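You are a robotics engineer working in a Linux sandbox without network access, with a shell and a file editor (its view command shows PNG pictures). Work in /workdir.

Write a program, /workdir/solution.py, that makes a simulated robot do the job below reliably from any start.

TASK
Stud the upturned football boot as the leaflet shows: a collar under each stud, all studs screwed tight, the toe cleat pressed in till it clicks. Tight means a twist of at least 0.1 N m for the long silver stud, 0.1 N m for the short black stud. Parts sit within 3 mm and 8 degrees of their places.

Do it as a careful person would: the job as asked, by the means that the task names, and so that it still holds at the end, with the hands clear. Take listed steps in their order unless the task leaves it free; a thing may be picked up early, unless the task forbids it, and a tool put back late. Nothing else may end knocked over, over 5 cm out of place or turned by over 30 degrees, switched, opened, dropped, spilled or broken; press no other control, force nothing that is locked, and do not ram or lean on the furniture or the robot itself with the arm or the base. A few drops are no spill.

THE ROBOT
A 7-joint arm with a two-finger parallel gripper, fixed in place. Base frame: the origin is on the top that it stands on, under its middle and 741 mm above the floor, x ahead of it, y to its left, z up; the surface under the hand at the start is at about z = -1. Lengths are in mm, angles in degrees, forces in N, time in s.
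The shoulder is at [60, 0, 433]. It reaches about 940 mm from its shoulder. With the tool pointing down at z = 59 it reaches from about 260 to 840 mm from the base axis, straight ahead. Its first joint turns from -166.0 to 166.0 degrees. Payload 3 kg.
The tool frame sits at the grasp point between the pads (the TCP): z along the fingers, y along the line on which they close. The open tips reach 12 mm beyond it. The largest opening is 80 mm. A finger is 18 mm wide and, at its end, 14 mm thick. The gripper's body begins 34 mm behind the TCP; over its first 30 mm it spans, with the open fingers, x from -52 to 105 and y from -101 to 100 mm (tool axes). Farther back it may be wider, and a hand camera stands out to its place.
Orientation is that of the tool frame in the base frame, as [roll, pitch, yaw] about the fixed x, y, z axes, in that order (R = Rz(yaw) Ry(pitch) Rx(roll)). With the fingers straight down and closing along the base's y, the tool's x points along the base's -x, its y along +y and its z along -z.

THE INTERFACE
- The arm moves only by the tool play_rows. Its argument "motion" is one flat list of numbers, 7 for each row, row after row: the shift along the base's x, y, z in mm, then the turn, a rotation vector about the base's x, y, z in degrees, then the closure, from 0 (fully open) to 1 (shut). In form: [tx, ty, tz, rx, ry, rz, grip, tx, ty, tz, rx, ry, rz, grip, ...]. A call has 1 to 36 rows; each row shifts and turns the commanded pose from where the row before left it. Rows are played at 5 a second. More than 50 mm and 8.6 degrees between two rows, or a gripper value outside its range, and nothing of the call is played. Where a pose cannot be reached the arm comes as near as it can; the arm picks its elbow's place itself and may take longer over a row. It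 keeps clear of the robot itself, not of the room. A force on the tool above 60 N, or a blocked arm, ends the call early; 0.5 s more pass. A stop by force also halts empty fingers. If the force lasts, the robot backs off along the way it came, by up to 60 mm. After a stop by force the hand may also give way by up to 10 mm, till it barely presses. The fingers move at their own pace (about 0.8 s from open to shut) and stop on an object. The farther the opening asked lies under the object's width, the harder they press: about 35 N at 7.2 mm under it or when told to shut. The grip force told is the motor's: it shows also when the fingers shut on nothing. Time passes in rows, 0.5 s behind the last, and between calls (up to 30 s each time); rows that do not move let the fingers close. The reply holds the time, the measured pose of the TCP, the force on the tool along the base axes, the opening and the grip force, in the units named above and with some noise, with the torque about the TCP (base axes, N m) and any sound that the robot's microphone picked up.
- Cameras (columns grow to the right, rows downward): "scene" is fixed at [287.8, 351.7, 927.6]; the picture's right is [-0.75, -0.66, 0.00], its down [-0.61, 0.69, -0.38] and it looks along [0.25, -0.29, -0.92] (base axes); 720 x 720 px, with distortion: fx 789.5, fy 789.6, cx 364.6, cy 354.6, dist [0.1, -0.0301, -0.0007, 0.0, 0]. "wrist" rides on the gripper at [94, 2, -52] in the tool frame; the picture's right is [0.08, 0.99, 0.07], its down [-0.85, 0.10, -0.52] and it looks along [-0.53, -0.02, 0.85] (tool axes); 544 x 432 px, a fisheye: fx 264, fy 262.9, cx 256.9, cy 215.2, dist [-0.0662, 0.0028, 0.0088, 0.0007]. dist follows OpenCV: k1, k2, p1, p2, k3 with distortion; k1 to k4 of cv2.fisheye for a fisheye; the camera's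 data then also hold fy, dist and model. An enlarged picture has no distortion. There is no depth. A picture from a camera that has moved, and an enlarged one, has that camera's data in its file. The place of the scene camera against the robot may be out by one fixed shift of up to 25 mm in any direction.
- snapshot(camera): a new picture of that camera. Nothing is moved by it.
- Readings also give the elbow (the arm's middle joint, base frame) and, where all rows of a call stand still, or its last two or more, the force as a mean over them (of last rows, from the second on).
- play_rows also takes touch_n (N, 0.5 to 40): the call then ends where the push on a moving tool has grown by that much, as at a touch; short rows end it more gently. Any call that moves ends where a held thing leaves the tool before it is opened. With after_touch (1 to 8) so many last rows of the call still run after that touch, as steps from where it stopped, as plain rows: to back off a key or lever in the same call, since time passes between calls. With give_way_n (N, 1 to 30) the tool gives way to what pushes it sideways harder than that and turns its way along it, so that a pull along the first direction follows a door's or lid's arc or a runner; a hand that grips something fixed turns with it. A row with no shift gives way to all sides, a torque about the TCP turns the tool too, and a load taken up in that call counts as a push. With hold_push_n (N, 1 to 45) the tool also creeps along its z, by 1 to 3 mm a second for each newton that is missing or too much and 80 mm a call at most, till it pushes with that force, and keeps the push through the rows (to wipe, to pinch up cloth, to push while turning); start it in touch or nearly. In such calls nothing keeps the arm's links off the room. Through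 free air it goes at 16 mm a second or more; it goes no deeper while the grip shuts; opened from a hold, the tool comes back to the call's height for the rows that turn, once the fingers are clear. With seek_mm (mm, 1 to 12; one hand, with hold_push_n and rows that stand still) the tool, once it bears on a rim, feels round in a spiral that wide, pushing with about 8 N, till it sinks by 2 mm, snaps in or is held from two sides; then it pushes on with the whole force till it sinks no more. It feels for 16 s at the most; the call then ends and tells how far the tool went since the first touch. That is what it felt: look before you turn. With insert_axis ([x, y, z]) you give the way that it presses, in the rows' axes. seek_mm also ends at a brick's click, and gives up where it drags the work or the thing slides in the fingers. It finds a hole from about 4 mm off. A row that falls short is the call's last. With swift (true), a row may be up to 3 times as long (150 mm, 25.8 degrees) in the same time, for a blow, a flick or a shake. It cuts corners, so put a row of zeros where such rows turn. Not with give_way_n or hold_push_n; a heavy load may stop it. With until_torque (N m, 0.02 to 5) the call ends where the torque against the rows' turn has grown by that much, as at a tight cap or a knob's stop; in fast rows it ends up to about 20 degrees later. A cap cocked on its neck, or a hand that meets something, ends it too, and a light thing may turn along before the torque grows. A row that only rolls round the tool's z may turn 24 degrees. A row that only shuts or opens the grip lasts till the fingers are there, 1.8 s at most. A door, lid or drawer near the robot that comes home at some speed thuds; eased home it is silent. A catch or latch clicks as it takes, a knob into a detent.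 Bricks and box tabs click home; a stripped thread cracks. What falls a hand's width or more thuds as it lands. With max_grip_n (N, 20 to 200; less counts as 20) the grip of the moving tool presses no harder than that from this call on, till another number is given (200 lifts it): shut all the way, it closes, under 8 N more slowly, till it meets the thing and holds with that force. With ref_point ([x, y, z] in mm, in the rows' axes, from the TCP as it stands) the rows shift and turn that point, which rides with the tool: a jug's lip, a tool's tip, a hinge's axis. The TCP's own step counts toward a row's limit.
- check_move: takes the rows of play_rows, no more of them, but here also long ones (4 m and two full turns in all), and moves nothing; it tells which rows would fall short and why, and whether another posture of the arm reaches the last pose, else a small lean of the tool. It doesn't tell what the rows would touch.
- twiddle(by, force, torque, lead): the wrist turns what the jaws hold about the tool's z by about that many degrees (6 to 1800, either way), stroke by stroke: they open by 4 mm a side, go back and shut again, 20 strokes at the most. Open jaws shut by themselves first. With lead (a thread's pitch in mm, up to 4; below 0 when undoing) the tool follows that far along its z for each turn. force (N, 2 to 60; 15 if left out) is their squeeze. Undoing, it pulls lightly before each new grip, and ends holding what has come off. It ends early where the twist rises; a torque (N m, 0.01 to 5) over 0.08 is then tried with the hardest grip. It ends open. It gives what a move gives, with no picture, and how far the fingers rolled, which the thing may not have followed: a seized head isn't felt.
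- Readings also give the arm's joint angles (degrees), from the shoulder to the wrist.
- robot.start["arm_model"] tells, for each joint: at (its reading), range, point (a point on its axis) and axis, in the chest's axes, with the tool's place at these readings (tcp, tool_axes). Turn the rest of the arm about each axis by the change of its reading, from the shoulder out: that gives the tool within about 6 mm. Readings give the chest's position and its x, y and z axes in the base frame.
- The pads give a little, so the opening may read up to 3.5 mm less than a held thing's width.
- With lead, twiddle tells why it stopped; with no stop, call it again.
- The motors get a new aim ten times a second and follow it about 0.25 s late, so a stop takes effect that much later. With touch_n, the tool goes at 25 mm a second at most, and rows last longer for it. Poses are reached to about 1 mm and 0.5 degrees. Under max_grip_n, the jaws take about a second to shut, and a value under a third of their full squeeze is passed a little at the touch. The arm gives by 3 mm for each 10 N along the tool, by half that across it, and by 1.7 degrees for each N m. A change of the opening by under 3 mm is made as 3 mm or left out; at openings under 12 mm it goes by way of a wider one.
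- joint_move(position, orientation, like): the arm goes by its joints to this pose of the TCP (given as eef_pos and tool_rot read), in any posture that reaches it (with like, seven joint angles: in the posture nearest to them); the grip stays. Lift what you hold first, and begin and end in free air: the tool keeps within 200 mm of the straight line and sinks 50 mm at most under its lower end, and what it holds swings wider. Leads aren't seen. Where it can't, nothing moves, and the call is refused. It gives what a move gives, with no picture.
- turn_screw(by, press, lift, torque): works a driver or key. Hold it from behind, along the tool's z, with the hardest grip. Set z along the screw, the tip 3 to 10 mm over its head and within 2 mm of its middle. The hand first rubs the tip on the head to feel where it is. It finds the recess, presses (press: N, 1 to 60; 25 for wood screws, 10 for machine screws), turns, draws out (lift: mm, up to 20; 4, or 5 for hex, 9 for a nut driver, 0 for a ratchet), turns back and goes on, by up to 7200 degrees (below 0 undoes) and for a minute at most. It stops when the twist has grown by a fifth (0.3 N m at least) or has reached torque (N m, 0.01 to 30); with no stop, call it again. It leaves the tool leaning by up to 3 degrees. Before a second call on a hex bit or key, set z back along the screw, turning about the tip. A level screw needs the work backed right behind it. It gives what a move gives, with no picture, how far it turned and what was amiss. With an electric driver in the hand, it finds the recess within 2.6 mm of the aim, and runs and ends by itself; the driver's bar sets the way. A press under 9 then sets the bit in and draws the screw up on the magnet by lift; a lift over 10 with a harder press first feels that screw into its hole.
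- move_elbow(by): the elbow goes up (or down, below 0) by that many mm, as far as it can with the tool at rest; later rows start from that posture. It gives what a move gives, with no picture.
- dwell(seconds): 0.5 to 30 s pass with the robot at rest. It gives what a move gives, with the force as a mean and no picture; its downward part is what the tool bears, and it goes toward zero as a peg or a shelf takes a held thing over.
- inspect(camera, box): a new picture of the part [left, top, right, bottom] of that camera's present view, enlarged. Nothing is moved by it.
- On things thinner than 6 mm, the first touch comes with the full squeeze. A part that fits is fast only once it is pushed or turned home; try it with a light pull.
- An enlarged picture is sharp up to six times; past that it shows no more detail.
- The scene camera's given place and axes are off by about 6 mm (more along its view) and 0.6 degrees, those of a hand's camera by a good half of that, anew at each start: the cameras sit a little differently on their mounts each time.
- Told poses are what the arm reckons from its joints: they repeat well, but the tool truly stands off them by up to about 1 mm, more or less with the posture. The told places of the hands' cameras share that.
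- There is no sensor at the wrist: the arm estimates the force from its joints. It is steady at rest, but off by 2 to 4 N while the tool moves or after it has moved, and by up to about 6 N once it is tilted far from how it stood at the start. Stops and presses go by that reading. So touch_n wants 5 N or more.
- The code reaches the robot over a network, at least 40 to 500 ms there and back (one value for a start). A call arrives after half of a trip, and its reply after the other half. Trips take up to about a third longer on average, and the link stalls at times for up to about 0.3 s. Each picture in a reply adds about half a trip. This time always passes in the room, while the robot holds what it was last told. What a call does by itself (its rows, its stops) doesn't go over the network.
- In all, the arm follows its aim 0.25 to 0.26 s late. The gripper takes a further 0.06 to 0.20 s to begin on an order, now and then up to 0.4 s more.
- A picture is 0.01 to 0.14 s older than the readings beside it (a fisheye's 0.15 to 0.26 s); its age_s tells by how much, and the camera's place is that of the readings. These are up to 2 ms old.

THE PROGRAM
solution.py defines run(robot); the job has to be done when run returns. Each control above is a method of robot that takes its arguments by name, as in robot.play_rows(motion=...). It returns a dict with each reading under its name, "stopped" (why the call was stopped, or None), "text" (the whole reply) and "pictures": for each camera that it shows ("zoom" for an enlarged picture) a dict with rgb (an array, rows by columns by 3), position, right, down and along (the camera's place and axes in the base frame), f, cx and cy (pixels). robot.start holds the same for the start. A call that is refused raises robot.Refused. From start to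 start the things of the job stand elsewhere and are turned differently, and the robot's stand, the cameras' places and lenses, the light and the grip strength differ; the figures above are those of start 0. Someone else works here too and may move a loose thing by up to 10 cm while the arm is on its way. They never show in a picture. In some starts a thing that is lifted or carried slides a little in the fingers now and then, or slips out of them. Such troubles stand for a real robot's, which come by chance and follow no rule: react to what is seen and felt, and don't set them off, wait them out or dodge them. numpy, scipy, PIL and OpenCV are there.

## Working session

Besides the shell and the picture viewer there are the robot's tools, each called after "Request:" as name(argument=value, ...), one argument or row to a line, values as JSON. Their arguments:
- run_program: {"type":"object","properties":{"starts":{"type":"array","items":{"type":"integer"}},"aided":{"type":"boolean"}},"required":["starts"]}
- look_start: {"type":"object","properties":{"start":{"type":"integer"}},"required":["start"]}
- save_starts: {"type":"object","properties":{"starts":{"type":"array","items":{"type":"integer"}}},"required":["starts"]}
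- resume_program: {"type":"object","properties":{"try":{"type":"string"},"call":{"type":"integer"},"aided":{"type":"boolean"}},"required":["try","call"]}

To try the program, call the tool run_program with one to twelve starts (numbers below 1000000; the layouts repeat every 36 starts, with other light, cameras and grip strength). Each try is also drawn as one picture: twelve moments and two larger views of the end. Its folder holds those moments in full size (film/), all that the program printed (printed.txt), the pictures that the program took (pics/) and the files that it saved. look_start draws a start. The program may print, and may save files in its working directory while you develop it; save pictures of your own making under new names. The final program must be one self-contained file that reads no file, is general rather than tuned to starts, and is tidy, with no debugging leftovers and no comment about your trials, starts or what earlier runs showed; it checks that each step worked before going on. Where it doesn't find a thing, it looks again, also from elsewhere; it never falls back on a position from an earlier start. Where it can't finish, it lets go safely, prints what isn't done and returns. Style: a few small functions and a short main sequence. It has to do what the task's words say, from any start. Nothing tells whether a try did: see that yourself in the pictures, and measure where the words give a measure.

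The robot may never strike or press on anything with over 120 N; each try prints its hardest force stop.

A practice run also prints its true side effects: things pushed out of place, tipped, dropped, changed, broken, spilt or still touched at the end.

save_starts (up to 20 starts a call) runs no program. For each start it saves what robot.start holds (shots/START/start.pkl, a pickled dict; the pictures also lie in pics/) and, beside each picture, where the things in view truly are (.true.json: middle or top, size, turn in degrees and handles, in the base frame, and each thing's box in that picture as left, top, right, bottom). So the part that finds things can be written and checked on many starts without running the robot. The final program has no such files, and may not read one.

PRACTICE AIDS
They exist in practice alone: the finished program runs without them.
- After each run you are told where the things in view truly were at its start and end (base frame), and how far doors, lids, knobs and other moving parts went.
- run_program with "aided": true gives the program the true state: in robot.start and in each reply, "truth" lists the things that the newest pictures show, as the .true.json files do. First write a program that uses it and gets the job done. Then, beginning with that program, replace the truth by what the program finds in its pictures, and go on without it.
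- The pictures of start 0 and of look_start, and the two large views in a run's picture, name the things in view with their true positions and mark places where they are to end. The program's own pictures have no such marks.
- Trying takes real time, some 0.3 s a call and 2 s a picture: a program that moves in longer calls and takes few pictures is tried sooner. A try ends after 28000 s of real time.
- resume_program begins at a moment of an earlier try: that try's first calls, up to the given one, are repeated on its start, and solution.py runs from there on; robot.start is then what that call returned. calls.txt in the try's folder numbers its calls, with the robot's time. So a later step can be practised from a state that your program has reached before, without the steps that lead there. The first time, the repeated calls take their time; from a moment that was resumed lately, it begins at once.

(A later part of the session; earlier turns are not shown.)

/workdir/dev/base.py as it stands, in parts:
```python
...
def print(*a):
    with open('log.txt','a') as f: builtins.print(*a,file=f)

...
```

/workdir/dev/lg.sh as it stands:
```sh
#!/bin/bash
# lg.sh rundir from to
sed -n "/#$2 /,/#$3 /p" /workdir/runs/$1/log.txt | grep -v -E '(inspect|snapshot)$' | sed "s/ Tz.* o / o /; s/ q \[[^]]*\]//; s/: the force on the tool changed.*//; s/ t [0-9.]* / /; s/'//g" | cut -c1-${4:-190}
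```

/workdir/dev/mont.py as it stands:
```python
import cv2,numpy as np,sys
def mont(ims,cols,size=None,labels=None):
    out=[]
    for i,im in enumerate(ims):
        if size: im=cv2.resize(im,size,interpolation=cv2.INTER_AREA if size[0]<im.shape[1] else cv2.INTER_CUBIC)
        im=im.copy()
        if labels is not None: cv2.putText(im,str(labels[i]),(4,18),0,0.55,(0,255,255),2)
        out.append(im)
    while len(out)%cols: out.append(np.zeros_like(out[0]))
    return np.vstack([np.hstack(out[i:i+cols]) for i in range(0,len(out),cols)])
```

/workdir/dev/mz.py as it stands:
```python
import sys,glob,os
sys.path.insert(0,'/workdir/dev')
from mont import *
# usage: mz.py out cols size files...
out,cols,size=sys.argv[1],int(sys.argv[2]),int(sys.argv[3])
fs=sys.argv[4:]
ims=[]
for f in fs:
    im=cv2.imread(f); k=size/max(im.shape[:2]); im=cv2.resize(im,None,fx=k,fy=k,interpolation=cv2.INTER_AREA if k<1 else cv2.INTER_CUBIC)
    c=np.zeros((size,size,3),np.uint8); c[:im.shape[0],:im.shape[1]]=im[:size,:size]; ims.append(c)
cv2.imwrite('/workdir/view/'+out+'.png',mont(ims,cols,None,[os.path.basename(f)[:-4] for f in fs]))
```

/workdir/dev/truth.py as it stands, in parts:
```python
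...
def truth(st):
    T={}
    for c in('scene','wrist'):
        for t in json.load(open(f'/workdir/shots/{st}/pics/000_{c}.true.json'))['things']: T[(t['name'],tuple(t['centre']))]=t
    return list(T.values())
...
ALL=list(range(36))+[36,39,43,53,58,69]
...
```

```bash
cd /workdir && R=runs/019_start; python3 dev/mz.py a 6 240 ${R}17/f00{77,79,90,92}*.png ${R}17/f01{67,69}*.png ${R}17/f02{66,68,81}*.png  ${R}22/f011{2,4}*.png ${R}33/f0{365,384,406,425}*.png ${R}7/f0274*.png ${R}29/f0088*.png 2>&1 | tail -1; dev/lg.sh 019_start17 245 250 260; grep -E "^(plan|TROUBLE)|stopped" ${R}7/log.txt | grep -B2 "TROUBLE" | grep -v -E "^(--|TROUBLE)" | sed -E 's/ Tz.* q / q /; s/ s 1.[0-9]+//' | cut -c1-260
```

```text
  #245 play2  [445.7,-179.5,249.5] [-179.9,-34.9,-46.2] F [-0.9,-0.7,-0.3] o 14.20 stops so far: 1, the hardest at 72 N
  #246 join0 {position: [446.0795032090196, -179.25972588831257, 249.85], like: [-24.90580995266978, 35.5, 0.0, 163.9, 0.0, -32.9, -122.5], orientation: [-179.96995454038057, -34.92102299548921, -46.18630712330988]} [446.6,-179.5,249.8] [-179.8,-35.0,-46.4] F 
  #247 play6  [446.5,-179.2,187.5] [-179.7,-35.0,-46.3] F [0.5,-0.7,3.3] o 14.20 out of reach, approached as far as the arm can: row 3 (row 3: joint 6 at its end (1 is at the shoulder); short by 17.0 mm and 0.0 degrees) stops so far: 1, the hardest at 72 N
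  #248 play6 {touch_n: 6} [446.2,-179.5,185.3] [179.6,-34.9,-46.0] F [0.3,-0.2,2.7] o 14.20 out of reach, approached as far as the arm can: row 2 (row 2: joint 6 at its end (1 is at the shoulder); short by 6.0 mm and 0.0 degrees) stops so far: 1, the hardest a
  #249 play16 {touch_n: 6} [447.6,-178.3,179.4] [179.7,-34.4,-46.5] F [0.2,-1.3,2.3] o 14.20 out of reach, approached as far as the arm can: row 6 (row 6: joint 6 at its end (1 is at the shoulder); short by 3.0 mm and 0.0 degrees) stops so far: 1, the hardest 
TROUBLE the sole is not felt where it should be
===== silver stud [-90, -20, 0] 1
  #250 play30  [416.4,-189.0,285.1] [179.6,-0.1,152.4] F [-0.2,-0.5,0.2] o 14.20 stops so far: 1, the hardest at 72 N
  #36 play13 {'touch_n': 6} t 73.60 [264.5,315.0,140.9] [-180.0,-0.1,-122.9] F [0.3,-0.1,1.1] q [69,15,-8,158,15,8,-11] stopped in row 10: the force on the tool changed by as much as was asked
  #66 play33  t 193.90 [540.9,48.5,329.7] [179.9,-18.9,-174.2] F [-0.1,-0.7,-0.1] q [-19,8,26,123,-3,69,2] the wrist leant on something, up to 35 N stops so far: 1 stopped in row 11: the arm was blocked (hand on something outside)
  #120 play11 {'touch_n': 6} t 328.50 [237.0,315.8,142.9] [179.8,-10.1,-163.5] F [-0.4,0.6,1.0] q [33,14,24,157,3,18,37] stops so far: 1 stopped in row 10: the force on the tool changed by as much as was asked
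  #153 play33  t 441.70 [529.6,48.3,329.4] [179.8,-18.8,-174.1] F [-0.3,-0.8,0.6] q [4,5,2,126,0,68,0] the wrist leant on something, up to 39 N hardest press of base, trunk or arm so far: 31 N stops so far: 2 stopped in row 11: the arm was blocked (hand on som
  #180 play33  t 560.60 [530.3,48.2,330.0] [-179.9,-18.9,-174.1] F [1.4,-1.2,-0.3] q [4,5,2,125,0,68,0] the wrist leant on something, up to 47 N hardest press of base, trunk or arm so far: 42 N stops so far: 3 stopped in row 11: the arm was blocked (hand on so
  #207 play33  t 682.80 [528.7,46.2,330.1] [-179.7,-19.0,-174.4] F [0.2,-1.6,0.4] q [4,5,2,126,0,68,0] the wrist leant on something, up to 44 N hardest press of base, trunk or arm so far: 42 N stops so far: 4 stopped in row 11: the arm was blocked (hand on som
  #234 play33  t 811.70 [541.2,47.8,330.0] [-179.9,-18.9,-174.8] F [0.8,-1.2,0.3] q [4,7,1,123,0,69,1] the wrist leant on something, up to 40 N hardest press of base, trunk or arm so far: 42 N stops so far: 5 stopped in row 11: the arm was blocked (hand on som
plan <silver stud [273.6   64.67  31.9 ] yaw -58.7 tilt 85.8 sc 0.51> heading -62.70 pitch 20.00 slant 105.81 room 13.58
  #305 play33  t 1051.80 [528.8,48.4,329.0] [-179.8,-19.0,-174.3] F [-0.4,-0.8,0.2] q [-14,5,20,126,-2,68,2] the wrist leant on something, up to 42 N hardest press of base, trunk or arm so far: 42 N stops so far: 6 stopped in row 11: the arm was blocked (hand 
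  #336 play33  t 1184.30 [540.4,43.6,328.8] [-179.7,-19.0,-175.2] F [-1.7,-2.9,-0.6] q [-20,8,26,123,-3,69,3] the wrist leant on something, up to 100 N hardest press of base, trunk or arm so far: 94 N stops so far: 7 stopped in row 11: the arm was blocked (han
```

View /workdir/view/a.png

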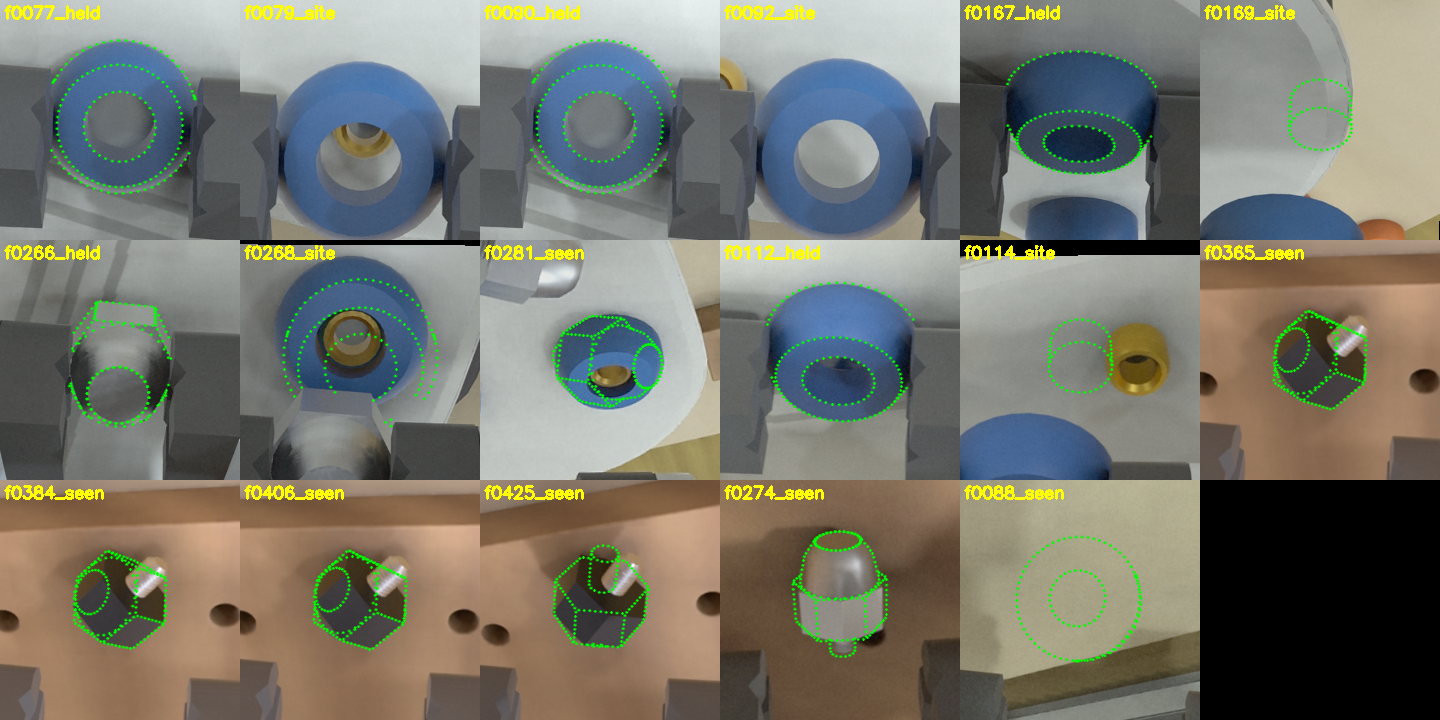

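```bash
cd /workdir && grep -c "out of reach" runs/019*/log.txt | tr '\n' ' '; dev/lg.sh 019_start22 75 106 170 | grep -v check_move | sed -E 's/ s [01].[0-9]+//' ; echo; dev/lg.sh 019_start17 145 162 170 | grep -v check_move| sed -E 's/ s [01].[0-9]+//'; grep -B3 -m1 "hardest at" runs/019_start17/log.txt | cut -c1-330
```

```text
runs/019_start0/log.txt:3 runs/019_start17/log.txt:3 runs/019_start22/log.txt:0 runs/019_start29/log.txt:0 runs/019_start3/log.txt:0 runs/019_start33/log.txt:0 runs/019_start7/log.txt:1 runs/019_start8/log.txt:0 height_over <blue collar [476.33 348.23 126.8 ] yaw 94.2 tilt 0.0 sc 0.87> [-0.01  0.02  0.66]
===== blue collar [-90, -20, 0] 0
make_room [  0.85 -27.78   0.  ] False
  #76 play14  [567.1,398.6,195.1] [179.9,-0.2,-79.7] F [-0.7,0.3,0.3] o 44.20
  #77 play5  [567.5,398.7,177.1] [-180.0,-0.2,-79.8] F [0.2,-0.3,0.2] o 44.20
  #78 play11 {touch_n: 6} [567.5,398.9,126.6] [-180.0,-0.2,-80.4] F [1.4,0.0,-0.1] o 44.20
  #79 play9 {touch_n: 25} [567.7,361.5,128.0] [-179.9,0.4,-80.2] F [-1.7,10.3,1.1] o 44.20
  #80 play1  [568.4,365.5,127.0] [-179.9,0.1,-80.3] F [-0.2,-0.4,0.0] o 44.20
  #81 play17  [571.7,302.9,256.2] [-180.0,0.3,-149.3] F [-1.1,1.0,-1.1] o 44.20
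  #82 play3  [571.7,302.9,256.2] [180.0,0.3,-149.2] F [-1.1,1.0,-1.1] o 44.20
relocate <boot [571.68 305.   126.8 ] yaw 3.8 tilt 0.0 sc 0.74> [-0.02  1.81  0.  ]
  #85 play27  [740.8,317.4,255.7] [179.9,0.0,16.8] F [-0.8,1.6,-0.3] o 44.20
  #86 play1  [740.8,317.3,256.0] [179.9,0.0,16.6] F [-0.8,1.5,-0.3] o 44.20
  #87 join0 {position: [740.7305858188219, 317.8386340011208, 256.24032518628263], like: [25.028252394533865, 57.5, 0.0, 70.2, 0.0, 67.3, -154.4], orientation: [179.94900
  #88 play7  [740.8,318.2,176.6] [179.9,0.0,16.7] F [-0.5,-0.1,0.3] o 44.20
  #89 play10 {touch_n: 6} [740.7,318.3,127.0] [179.9,0.0,16.8] F [-0.9,0.5,-0.7] o 44.20
  #90 play6 {touch_n: 25} [713.0,316.9,127.4] [179.8,-0.2,16.5] F [6.1,3.0,-1.2] o 44.20
  #91 play1  [718.7,316.8,127.2] [179.8,-0.1,17.0] F [-0.2,-0.7,0.0] o 44.20
  #92 play32  [572.2,307.2,256.4] [-179.9,0.4,-149.0] F [1.1,0.0,-0.8] o 44.20
  #93 play3  [572.2,307.1,256.2] [-179.9,0.3,-148.9] F [1.1,0.0,-0.8] o 44.20
relocate <boot [571.74 304.7  126.8 ] yaw 3.7 tilt 0.0 sc 0.78> [-0.81 -1.99  0.  ]
  #96 play10  [614.1,446.4,329.6] [-180.0,-1.7,-141.2] F [-0.2,1.4,-1.0] o 44.20
  #97 play3  [614.2,446.3,330.0] [-180.0,-1.7,-141.2] F [0.0,1.4,-0.9] o 44.20
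board <board [571.59 326.02 126.8 ] yaw 3.2 tilt 0.0 sc 0.43> [ 0.68 -4.23  0.  ]
plan <blue collar [552.74 459.17  10.34] yaw 1.8 tilt 0.0 sc 0.90> heading -112.50 pitch 10.00 slant 10.00 room 7.71
  #99 play7  [553.1,458.3,329.9] [-179.9,-10.0,-108.4] F [1.0,1.9,-0.1] o 32.30
  #100 play12  [552.2,458.2,54.5] [-179.9,-10.0,-109.0] F [0.5,1.4,-0.5] o 32.30
seen <blue collar [553.12 456.15  10.34] yaw -0.3 tilt 0.0 sc 0.89> [ -25.5   145.06 -108.  ]
  #102 play1  [552.9,456.0,47.4] [-179.9,-9.9,-109.0] F [0.7,1.4,-0.1] o 32.30
  #103 play4 {touch_n: 6} [553.0,455.1,28.1] [-179.9,-10.0,-109.0] F [-0.1,0.8,0.2] o 32.30
  #104 play3 {touch_n: 6} [553.1,456.0,24.8] [-179.9,-10.0,-109.0] F [0.1,0.8,0.4] o 32.30
take [0.21 0.54 0.23]
  #105 play2 {max_grip_n: 20} [553.1,456.1,24.8] [-179.9,-10.0,-108.5] F [0.5,0.8,0.4] o 20.80
  #106 play5  [552.8,455.8,54.6] [-179.9,-10.0,-108.5] F [-0.8,1.1,-0.9] o 20.80

  #145 play8 {touch_n: 25} [557.5,-192.0,119.2] [179.9,0.0,-1.6] F [5.8,-2.3,-2.3] o 44.30 stops so far: 1, the hardest at 72 N
  #146 play1  [563.8,-191.6,119.2] [179.9,0.0,-1.6] F [0.2,-0.8,0.0] o 44.20 stops so far: 1, the hardest at 72 N
  #147 play36  [418.1,-187.6,249.9] [179.7,0.2,152.3] F [1.3,0.0,-0.7] o 44.20 stops so far: 1, the hardest at 72 N
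  #148 play3  [418.1,-187.6,249.8] [179.7,0.1,152.4] F [1.1,-0.1,-0.7] o 44.20 stops so far: 1, the hardest at 72 N
relocate <boot [ 415.82 -189.86  119.6 ] yaw 179.1 tilt 0.0 sc 0.80> [2.53 2.14 0.  ]
  #151 play14  [447.0,-354.5,329.6] [180.0,-25.2,137.2] F [0.5,0.1,-1.2] o 44.20 stops so far: 1, the hardest at 72 N
  #152 play3  [447.1,-354.2,329.7] [180.0,-25.1,137.2] F [0.4,0.0,-1.1] o 44.20 stops so far: 1, the hardest at 72 N
board <board [ 417.09 -217.5   119.6 ] yaw 178.8 tilt 0.0 sc 0.76> [-0.09 -0.11  0.  ]
plan <blue collar [ 393.44 -334.44    4.74] yaw -1.9 tilt 0.0 sc 0.97> heading -52.50 pitch 0.00 slant 0.00 room 5.04
  #154 play8  [393.4,-334.3,330.2] [180.0,0.0,126.1] F [1.0,0.4,1.0] o 31.30 stops so far: 1, the hardest at 72 N
  #155 play12 {touch_n: 9} [393.7,-334.2,48.0] [-179.9,-0.2,126.1] F [1.1,-0.8,-0.7] o 31.30 stops so far: 1, the hardest at 72 N
seen <blue collar [ 393.69 -333.92    4.74] yaw -0.5 tilt 0.0 sc 0.86> [  45.85  143.44 -108.  ]
  #157 play1  [393.8,-334.7,39.8] [-179.9,-0.2,126.1] F [0.4,-0.7,-1.7] o 31.30 stops so far: 1, the hardest at 72 N
  #158 play4 {touch_n: 6} [393.9,-333.4,21.6] [-179.9,-0.2,126.1] F [0.9,-0.1,0.2] o 31.30 stops so far: 1, the hardest at 72 N
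  #159 play3 {touch_n: 6} [394.3,-333.8,17.8] [-179.9,-0.2,126.1] F [0.0,-0.7,0.5] o 31.30 stops so far: 1, the hardest at 72 N
take [0.61 0.12 0.16]
  #160 play2 {max_grip_n: 20} [394.3,-333.9,17.7] [-179.9,-0.2,126.1] F [0.2,-0.7,0.8] o 21.90 stops so far: 1, the hardest at 72 N
  #161 play5  [394.2,-333.8,47.6] [-179.9,-0.2,126.1] F [0.3,-0.5,0.1] o 21.90 stops so far: 1, the hardest at 72 N
placing -45.00 0.20 0.26
  #162 play15  [475.3,-180.4,195.5] [-179.9,0.1,133.3] F [0.1,-0.8,-0.5] o 21.90 stops so far: 1, the hardest at 72 N
calib 46 [-2.35  1.62 -0.78  0.26  0.05  0.16] <boot [ 417.86 -216.8   118.94] yaw 178.5 tilt 0.0 s 1.0258 sc 0.66>
  #45 play6  t 95.00 [448.9,-209.9,169.9] [-180.0,-0.3,151.6] F [-0.8,-0.9,0.2] Tz 0.01 o 15.60 q [-36,15,6,148,-5,18,4]
  #46 play5  t 96.50 [448.4,-209.2,144.2] [179.9,-0.1,151.5] F [-0.2,0.2,-0.1] Tz -0.05 o 15.60 q [-34,19,5,147,-6,14,5]
  #47 play13 {'touch_n': 6} t 99.00 [449.9,-210.1,131.6] [-179.9,0.0,151.5] F [-0.4,0.0,-0.2] Tz 0.02 o 15.60 q [-34,22,4,146,-7,12,6] stops so far: 1, the hardest at 72 N stopped in row 10: the force on the tool passed its limit at 72 N (the readings are from after the stop)
```

```bash
cd /workdir && sed -i 's/s\/ t \[0-9.\]\* \/ \/;/s\/ t [0-9.]* \/ \/; s\/stops so far[^N]*N\/\/; s\/ s [01]\\.[0-9]*\/\/;/' dev/lg.sh; dev/lg.sh 019_start22 106 119 170 | grep -v check_move ; echo; dev/lg.sh 019_start17 162 174 170 | grep -v check_move; grep -E "^(board|relocate|make_room)" runs/019_start22/log.txt | sed -E 's/ s [01].[0-9]+//; s/tilt 0.0//' | sed -n 6,20p; grep -h -A0 "out of reach" runs/019_start{0,7}/log.txt | cut -c1-300
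```

```text
  #106 play5  [552.8,455.8,54.6] [-179.9,-10.0,-108.5] F [-0.8,1.1,-0.9] o 20.80
placing -105.00 10.00 0.26
  #107 play12  [558.4,296.6,194.9] [179.8,-9.9,-101.4] F [0.0,1.7,-0.2] o 20.80
  #108 play5  [558.7,297.4,177.1] [179.8,-10.0,-101.4] F [0.3,1.7,-0.4] o 20.80
  #109 play5 {touch_n: 6} [558.9,297.2,155.0] [179.8,-10.0,-101.4] F [-0.3,1.0,0.9] o 20.80
  #110 play10 {touch_n: 6} [558.7,297.5,141.5] [179.8,-10.0,-101.4] F [-0.1,0.6,1.6] o 20.80 stopped in row 9
  #111 play2  [558.8,297.5,141.5] [179.8,-10.0,-101.4] F [0.0,0.7,1.1] o 20.80
gauge <blue collar [558.35 296.62 127.08] yaw 6.7 tilt 1.4 sc 0.76> in hand [-1.57  0.22 14.37] was [-2.56  0.02 14.23] slant 8.63 10.00
  #113 play10  [497.4,280.9,165.4] [179.8,-10.0,-101.4] F [-0.4,0.4,0.2] o 20.80
sight <insert [489.69 276.55 126.8 ] yaw 93.7 tilt 0.0 sc 0.04> [5.33 6.62 0.94]
TROUBLE the place for the blue collar cannot be made out
===== blue collar [-90, -20, 0] 1
  #115 play14  [590.0,307.7,256.4] [-179.7,-0.1,-149.5] F [-1.1,0.6,-0.8] o 20.80
  #116 play3  [589.0,307.4,256.4] [-179.7,-0.1,-149.5] F [-1.6,1.0,-0.9] o 20.80
relocate <boot [573.32 304.83 126.8 ] yaw 3.7 tilt 0.0 sc 0.69> [-15.48  -1.42   0.  ]
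placing -150.00 8.63 0.30
  #119 play4  [554.7,297.0,257.0] [179.8,-8.5,-145.6] F [1.4,1.4,-0.2] o 20.80

  #162 play15  [475.3,-180.4,195.5] [-179.9,0.1,133.3] F [0.1,-0.8,-0.5] o 21.90 
  #163 play5  [475.7,-180.9,168.1] [-179.9,0.0,133.7] F [0.1,-0.7,0.8] o 21.90 
  #164 play5 {touch_n: 6} [475.9,-181.2,146.8] [-179.9,0.0,133.8] F [0.4,-1.1,-0.4] o 21.90 
  #165 play11 {touch_n: 6} [476.3,-180.8,132.5] [-179.9,0.0,133.7] F [0.7,-0.7,0.1] o 21.90  stopped in row 11
  #166 play2  [476.4,-180.8,132.6] [-179.9,-0.3,133.4] F [0.8,-1.2,-0.4] o 21.90 
gauge <blue collar [ 475.85 -180.07  119.8 ] yaw 5.4 tilt 1.0 sc 0.90> in hand [ 0.84  0.13 12.8 ] was [ 0.29 -0.48 12.96] slant -0.71 0.20
  #168 play10  [537.1,-170.8,156.3] [179.7,-0.3,133.5] F [0.3,-0.7,1.1] o 21.90 
sight <insert [ 537.63 -163.47  119.6 ] yaw -91.4 tilt 0.0 sc 0.05> [4.34 4.73 0.02]
TROUBLE the place for the blue collar cannot be made out
===== blue collar [-90, -20, 0] 1
  #170 play11  [444.2,-188.4,249.5] [-179.8,0.0,154.0] F [0.7,-0.8,-1.1] o 21.90 
  #171 play3  [444.4,-188.3,249.4] [-179.8,0.0,153.9] F [0.5,-0.9,-1.1] o 21.90 
relocate <boot [ 427.13 -191.98  119.6 ] yaw -177.3 tilt 0.0 sc 0.07> [16.75  4.25  0.  ]
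  #173 play19  [444.6,-188.3,339.5] [179.8,0.0,-116.2] F [1.0,-0.2,-0.5] o 21.90 
  #174 play3  [444.6,-188.3,339.5] [179.8,0.0,-116.3] F [0.9,-0.2,-0.2] o 21.90 
make_room [-19.59  -2.79   0.  ] False
relocate <boot [551.93 302.59 126.8 ] yaw 3.5  sc 0.75> [-0.72 -2.23  0.  ]
board <board [569.88 325.95 126.8 ] yaw 3.2  sc 0.47> [-0.97 -4.21  0.  ]
make_room [-13.2  -2.3   0. ] False
relocate <boot [552.25 302.59 126.8 ] yaw 3.6  sc 0.75> [-0.42 -1.77  0.  ]
board <board [569.91 325.84 126.8 ] yaw 3.2  sc 0.46> [-0.95 -4.31  0.  ]
make_room [-13.81  -2.38   0.  ] False
relocate <boot [552.26 302.53 126.8 ] yaw 3.5  sc 0.75> [-0.41 -1.9   0.  ]
board <board [570.04 325.69 126.8 ] yaw 3.2  sc 0.47> [-0.83 -4.47  0.  ]
make_room [-14.21  -1.88   0.  ] False
relocate <boot [552.17 302.62 126.8 ] yaw 3.5  sc 0.77> [-0.48 -1.31  0.  ]
board <board [570.16 325.89 126.8 ] yaw 3.2  sc 0.47> [-0.71 -4.28 -0.  ]
make_room [-13.23  -2.42   0.  ] False
relocate <boot [551.57 302.31 126.8 ] yaw 3.4  sc 0.77> [-1.08 -2.12  0.  ]
board <board [570.06 325.91 126.8 ] yaw 3.2  sc 0.47> [-0.8  -4.26  0.  ]
  #321 play26  t 891.70 [487.8,83.3,194.5] [-172.6,-14.0,5.3] F [-1.1,-0.8,1.0] Tz -0.12 o 22.80 q [89,30,-68,148,88,29,119] out of reach, approached as far as the arm can: row 8 (row 8: joint 7 at its end (1 is at the shoulder); short by 0.0 mm and 7.0 degrees)
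  #322 play2  t 892.70 [488.1,83.0,196.8] [-172.6,-14.0,5.3] F [-0.6,-0.8,0.0] Tz -0.16 o 22.80 q [93,35,-72,148,90,34,119] out of reach, approached as far as the arm can: row 1 (row 1: joint 7 at its end (1 is at the shoulder); short by 26.0 mm and 0.0 degrees)
--
  #425 play12 {'hold_push_n': 4, 'insert_axis': [0, 0, -1], 'ref_point': [0.008502886839437451, 0.8261577212540772, -15.492411156502854]} t 1431.00 [412.8,85.4,140.4] [179.7,31.4,-132.0] F [-0.7,-3.4,-7.8] Tz 0.19 o 12.90 q [-62,49,61,167,23,-34,-87] out of reach, approached as far as the arm can: r
--
  #249 play10 {'touch_n': 9} t 865.40 [228.1,132.6,178.8] [159.3,-8.4,-72.8] F [-0.5,-1.7,-0.2] Tz 0.19 o 43.80 q [32,-8,6,174,2,36,-68] out of reach, approached as far as the arm can: row 6 (row 6: joint 4 at its end (1 is at the shoulder); short by 0.0 mm and 6.0 degrees) hardest press of base, tr
```

```bash
cd /workdir/dev && python3 -c "
from truth import *
for st in ALL:
    for t in truth(st):
        if t['name'].endswith(('stud','cleat','collar')) and t['tilt']>3: print(st,t['name'][:11],t['tilt'],t['yaw'],t['foot_top_z'],end=' | ')
"; cd ..; for s in 0 33; do grep -E "twid|height_over <(sil|bla)|offer (sil|bla)" runs/019_start$s/log.txt | sed -E "s/.*twid.* t ([0-9.]+) \[[^,]*,[^,]*,([0-9.]+)\].*rolled: ([0-9]+).0 strokes: ([0-9]+)(.{0,9}).*/tw \1 z\2 \3\/\4\5/; s/height_over.* sc /H /; s/offer.*after/\nO/" | tr '\n' ' ' | sed 's/ O/\nO/g'; done
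```

```text
3 orange stud 180 85.0 [-9.0, -1.0] | 7 orange stud 180 -111.0 [-5.0, 3.0] | 7 long silver 90 -82.0 [8.0, 23.0] | 7 long silver 90 119.0 [19.0, 42.0] | 7 short black 90 -132.0 [19.0, 42.0] | 7 short black 90 -88.0 [19.0, 42.0] | 7 short black 90 135.0 [4.0, 27.0] | 7 short black 90 -123.0 [19.0, 42.0] | 17 blue stud c 49 130.0 [-12.0, 17.0] | 20 blue stud c 60 41.0 [-11.0, 19.0] | 21 orange stud 180 23.0 [-2.0, 6.0] | 25 orange stud 48 -176.0 [-7.0, 17.0] | 30 blue stud c 52 -75.0 [-7.0, 22.0] | 33 short black 90 49.0 [19.0, 42.0] | 34 blue stud c 47 83.0 [-11.0, 14.0] | 39 orange stud 180 58.0 [-9.0, -1.0] | 43 orange stud 177 -112.0 [-6.0, 5.0] | 43 long silver 90 -82.0 [8.0, 23.0] | 43 long silver 90 119.0 [19.0, 42.0] | 43 short black 90 -132.0 [19.0, 42.0] | 43 short black 90 -88.0 [19.0, 42.0] | 43 short black 90 135.0 [4.0, 27.0] | 43 short black 90 -123.0 [19.0, 42.0] | 69 short black 90 49.0 [19.0, 42.0] | 
O [-0.12  0.37 11.08] sunk 3.44 H 0.72> [ 0.15 -0.08  2.93] tw 384.10 z137.3 900/6 tw 451.70 z139.0 775/7 stopped: H 0.72> [ 0.24 -0.16 -0.48] 
O [ 0.08 -0.15 11.18] sunk 3.34 H 0.72> [-0.    0.    3.33] tw 557.10 z137.3 900/6 tw 623.10 z137.6 724/7 stopped: H 0.68> [ 0.34 -0.41  0.06] 
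O [ 0.31  0.44 11.37] sunk 3.15 H 0.89> [-1.58  1.01  1.76] tw 965.50 z137.0 900/7 tw 1025.10 z136.9 766/7 stopped: H 0.65> [-1.39  0.91 -2.06] 
O [ 0.08 -0.22 11.2 ] sunk 3.32 H 0.71> [ 0.08 -0.06  3.1 ] tw 1136.40 z136.8 900/6 tw 1204.00 z137.2 758/7 stopped: H 0.76> [-1.    0.64 -1.  ] 
O [ 0.58 -0.15 11.11] sunk 3.41 H 0.85> [ 0.41 -0.22  2.46] tw 1316.80 z136.7 900/6 tw 1385.50 z137.3 758/7 stopped: H 0.80> [-0.5   0.34 -1.28] 
O [ 0.14 -0.42 11.61] sunk 2.91 H 0.69> [ 0.12 -0.07  8.8 ] tw 1499.10 z137.2 900/6 tw 1566.40 z137.3 806/7 stopped: H 0.84> [ 0.05 -0.12  2.29] tw 1583.60 z139.4 2/2 stopped: H 0.81> [-0.06  0.19  1.81] 
O [ 0.09 -0.33 13.31] sunk 3.34 H 0.42> [ 0.79 -0.12  4.43] tw 326.50 z149.3 900/6 tw 398.80 z149.0 849/7 stopped: H 0.70> [-0.14 -0.44  0.85] 
O [-0.18 -0.26 13.62] sunk 3.04 H 0.45> [-1.44  0.3   4.74] tw 503.60 z148.6 900/6 tw 573.80 z148.4 830/7 stopped: H 0.72> [-0.    0.06 -0.75] 
O [ 0.21  0.61 13.26] sunk 3.39 H 0.52> [-0.04  0.01  4.05] tw 875.50 z148.7 900/6 tw 943.90 z148.5 826/7 stopped: H 0.87> [ 0.13 -0.29 -0.41] 
O [-0.36  0.   12.75] sunk 3.91 H 0.53> [-0.4   0.12  3.83] tw 1063.20 z148.4 900/7 tw 1123.50 z147.9 791/7 stopped: H 0.86> [ 0.16 -0.15 -0.33] 
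O [-0.49  0.04 13.47] sunk 3.18 H 0.55> [-0.19  0.07  4.54] tw 1229.90 z148.6 900/6 tw 1299.50 z149.2 826/7 stopped: H 0.86> [-0.02  0.05 -0.15] 
```

```bash
cd /workdir && grep -E "#(31[0-9]|32[0-5]) " runs/019_start0/log.txt | sed -E "s/\{.*\}//; s/ F .* q / q /" | cut -c1-110; grep -c join runs/019*/log.txt | tr '\n' ' '; grep -E "#(24[5-9]|25[0-3]) " runs/019_start7/log.txt | sed -E "s/\{.*\}//; s/ F .* q / q /" | cut -c1-110;  grep -E "^survey" runs/019_start7/log.txt | head -1
```

```text
  #310 play2  t 872.40 [497.2,145.3,139.2] [-179.9,-19.8,123.7] q [8,24,7,137,33,30,41]
  #311 inspect
  #312 play10  t 876.00 [488.3,82.5,156.2] [-180.0,-20.2,123.6] q [4,19,4,141,32,34,35]
  #313 inspect
  #314 play1  t 877.50 [489.5,82.2,151.5] [179.8,-19.2,123.7] q [4,19,4,141,31,32,36]
  #315 play1  t 878.50 [490.1,83.0,149.4] [179.8,-19.2,123.7] q [4,20,4,141,31,32,36]
  #316 play1  t 879.50 [489.3,82.1,148.3] [179.8,-19.2,123.7] q [4,20,4,141,32,32,35]
  #317 play15  t 881.70 [489.2,82.4,144.0] [179.8,-19.3,123.7] q [4,21,4,140,32,31,35] stopped in row 7: the f
  #318 play12  t 884.90 [486.7,83.2,143.5] [-180.0,-19.1,33.4] q [6,23,14,139,112,0,52]
  #319 play2  t 886.70 [486.6,83.1,143.4] [-180.0,-19.1,33.3] q [6,23,14,139,112,0,52]
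  #320 play5  t 888.50 [487.4,83.1,172.8] [-180.0,-19.1,33.4] q [-1,17,21,145,92,-2,73]
  #321 play26  t 891.70 [487.8,83.3,194.5] [-172.6,-14.0,5.3] q [89,30,-68,148,88,29,119] out of reach, approa
  #322 play2  t 892.70 [488.1,83.0,196.8] [-172.6,-14.0,5.3] q [93,35,-72,148,90,34,119] out of reach, approac
  #323 join0  t 898.00 [488.5,83.7,234.1] [-171.7,-4.6,-58.1] q [96,-73,-92,148,-91,70,-57]
  #324 play12  t 901.20 [489.3,84.3,168.5] [179.9,0.1,-123.8] q [104,-74,-102,141,-89,70,7]
  #325 inspect
runs/019_start0/log.txt:25 runs/019_start17/log.txt:29 runs/019_start22/log.txt:5 runs/019_start29/log.txt:32 runs/019_start3/log.txt:12 runs/019_start33/log.txt:6 runs/019_start7/log.txt:12 runs/019_start8/log.txt:12   #245 play3  t 856.50 [218.0,282.8,258.9] [179.9,0.0,-119.0] q [40,-21,26,169,18,31,-12] hardest press of bas
  #246 snapshot
  #247 inspect
  #248 play15  t 860.90 [228.2,131.8,258.3] [150.1,-11.9,-71.3] q [33,-20,6,167,2,65,-69] hardest press of bas
  #249 play10  t 865.40 [228.1,132.6,178.8] [159.3,-8.4,-72.8] q [32,-8,6,174,2,36,-68] out of reach, approach
  #250 play10  t 868.20 [228.1,132.7,128.5] [165.2,-5.9,-73.8] q [-73,-14,128,172,49,21,-100] hardest press of
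  #251 play6  t 870.10 [226.2,155.1,128.3] [169.6,-4.7,-74.0] q [-74,-14,135,172,57,17,-102] hardest press of 
  #252 play1  t 870.90 [227.6,150.6,128.8] [169.8,-4.5,-74.0] q [-74,-14,135,172,57,16,-103] hardest press of 
  #253 play21  t 876.10 [220.1,302.2,258.4] [175.0,-2.1,-117.8] q [0,-32,68,161,51,47,-38] hardest press of ba
```

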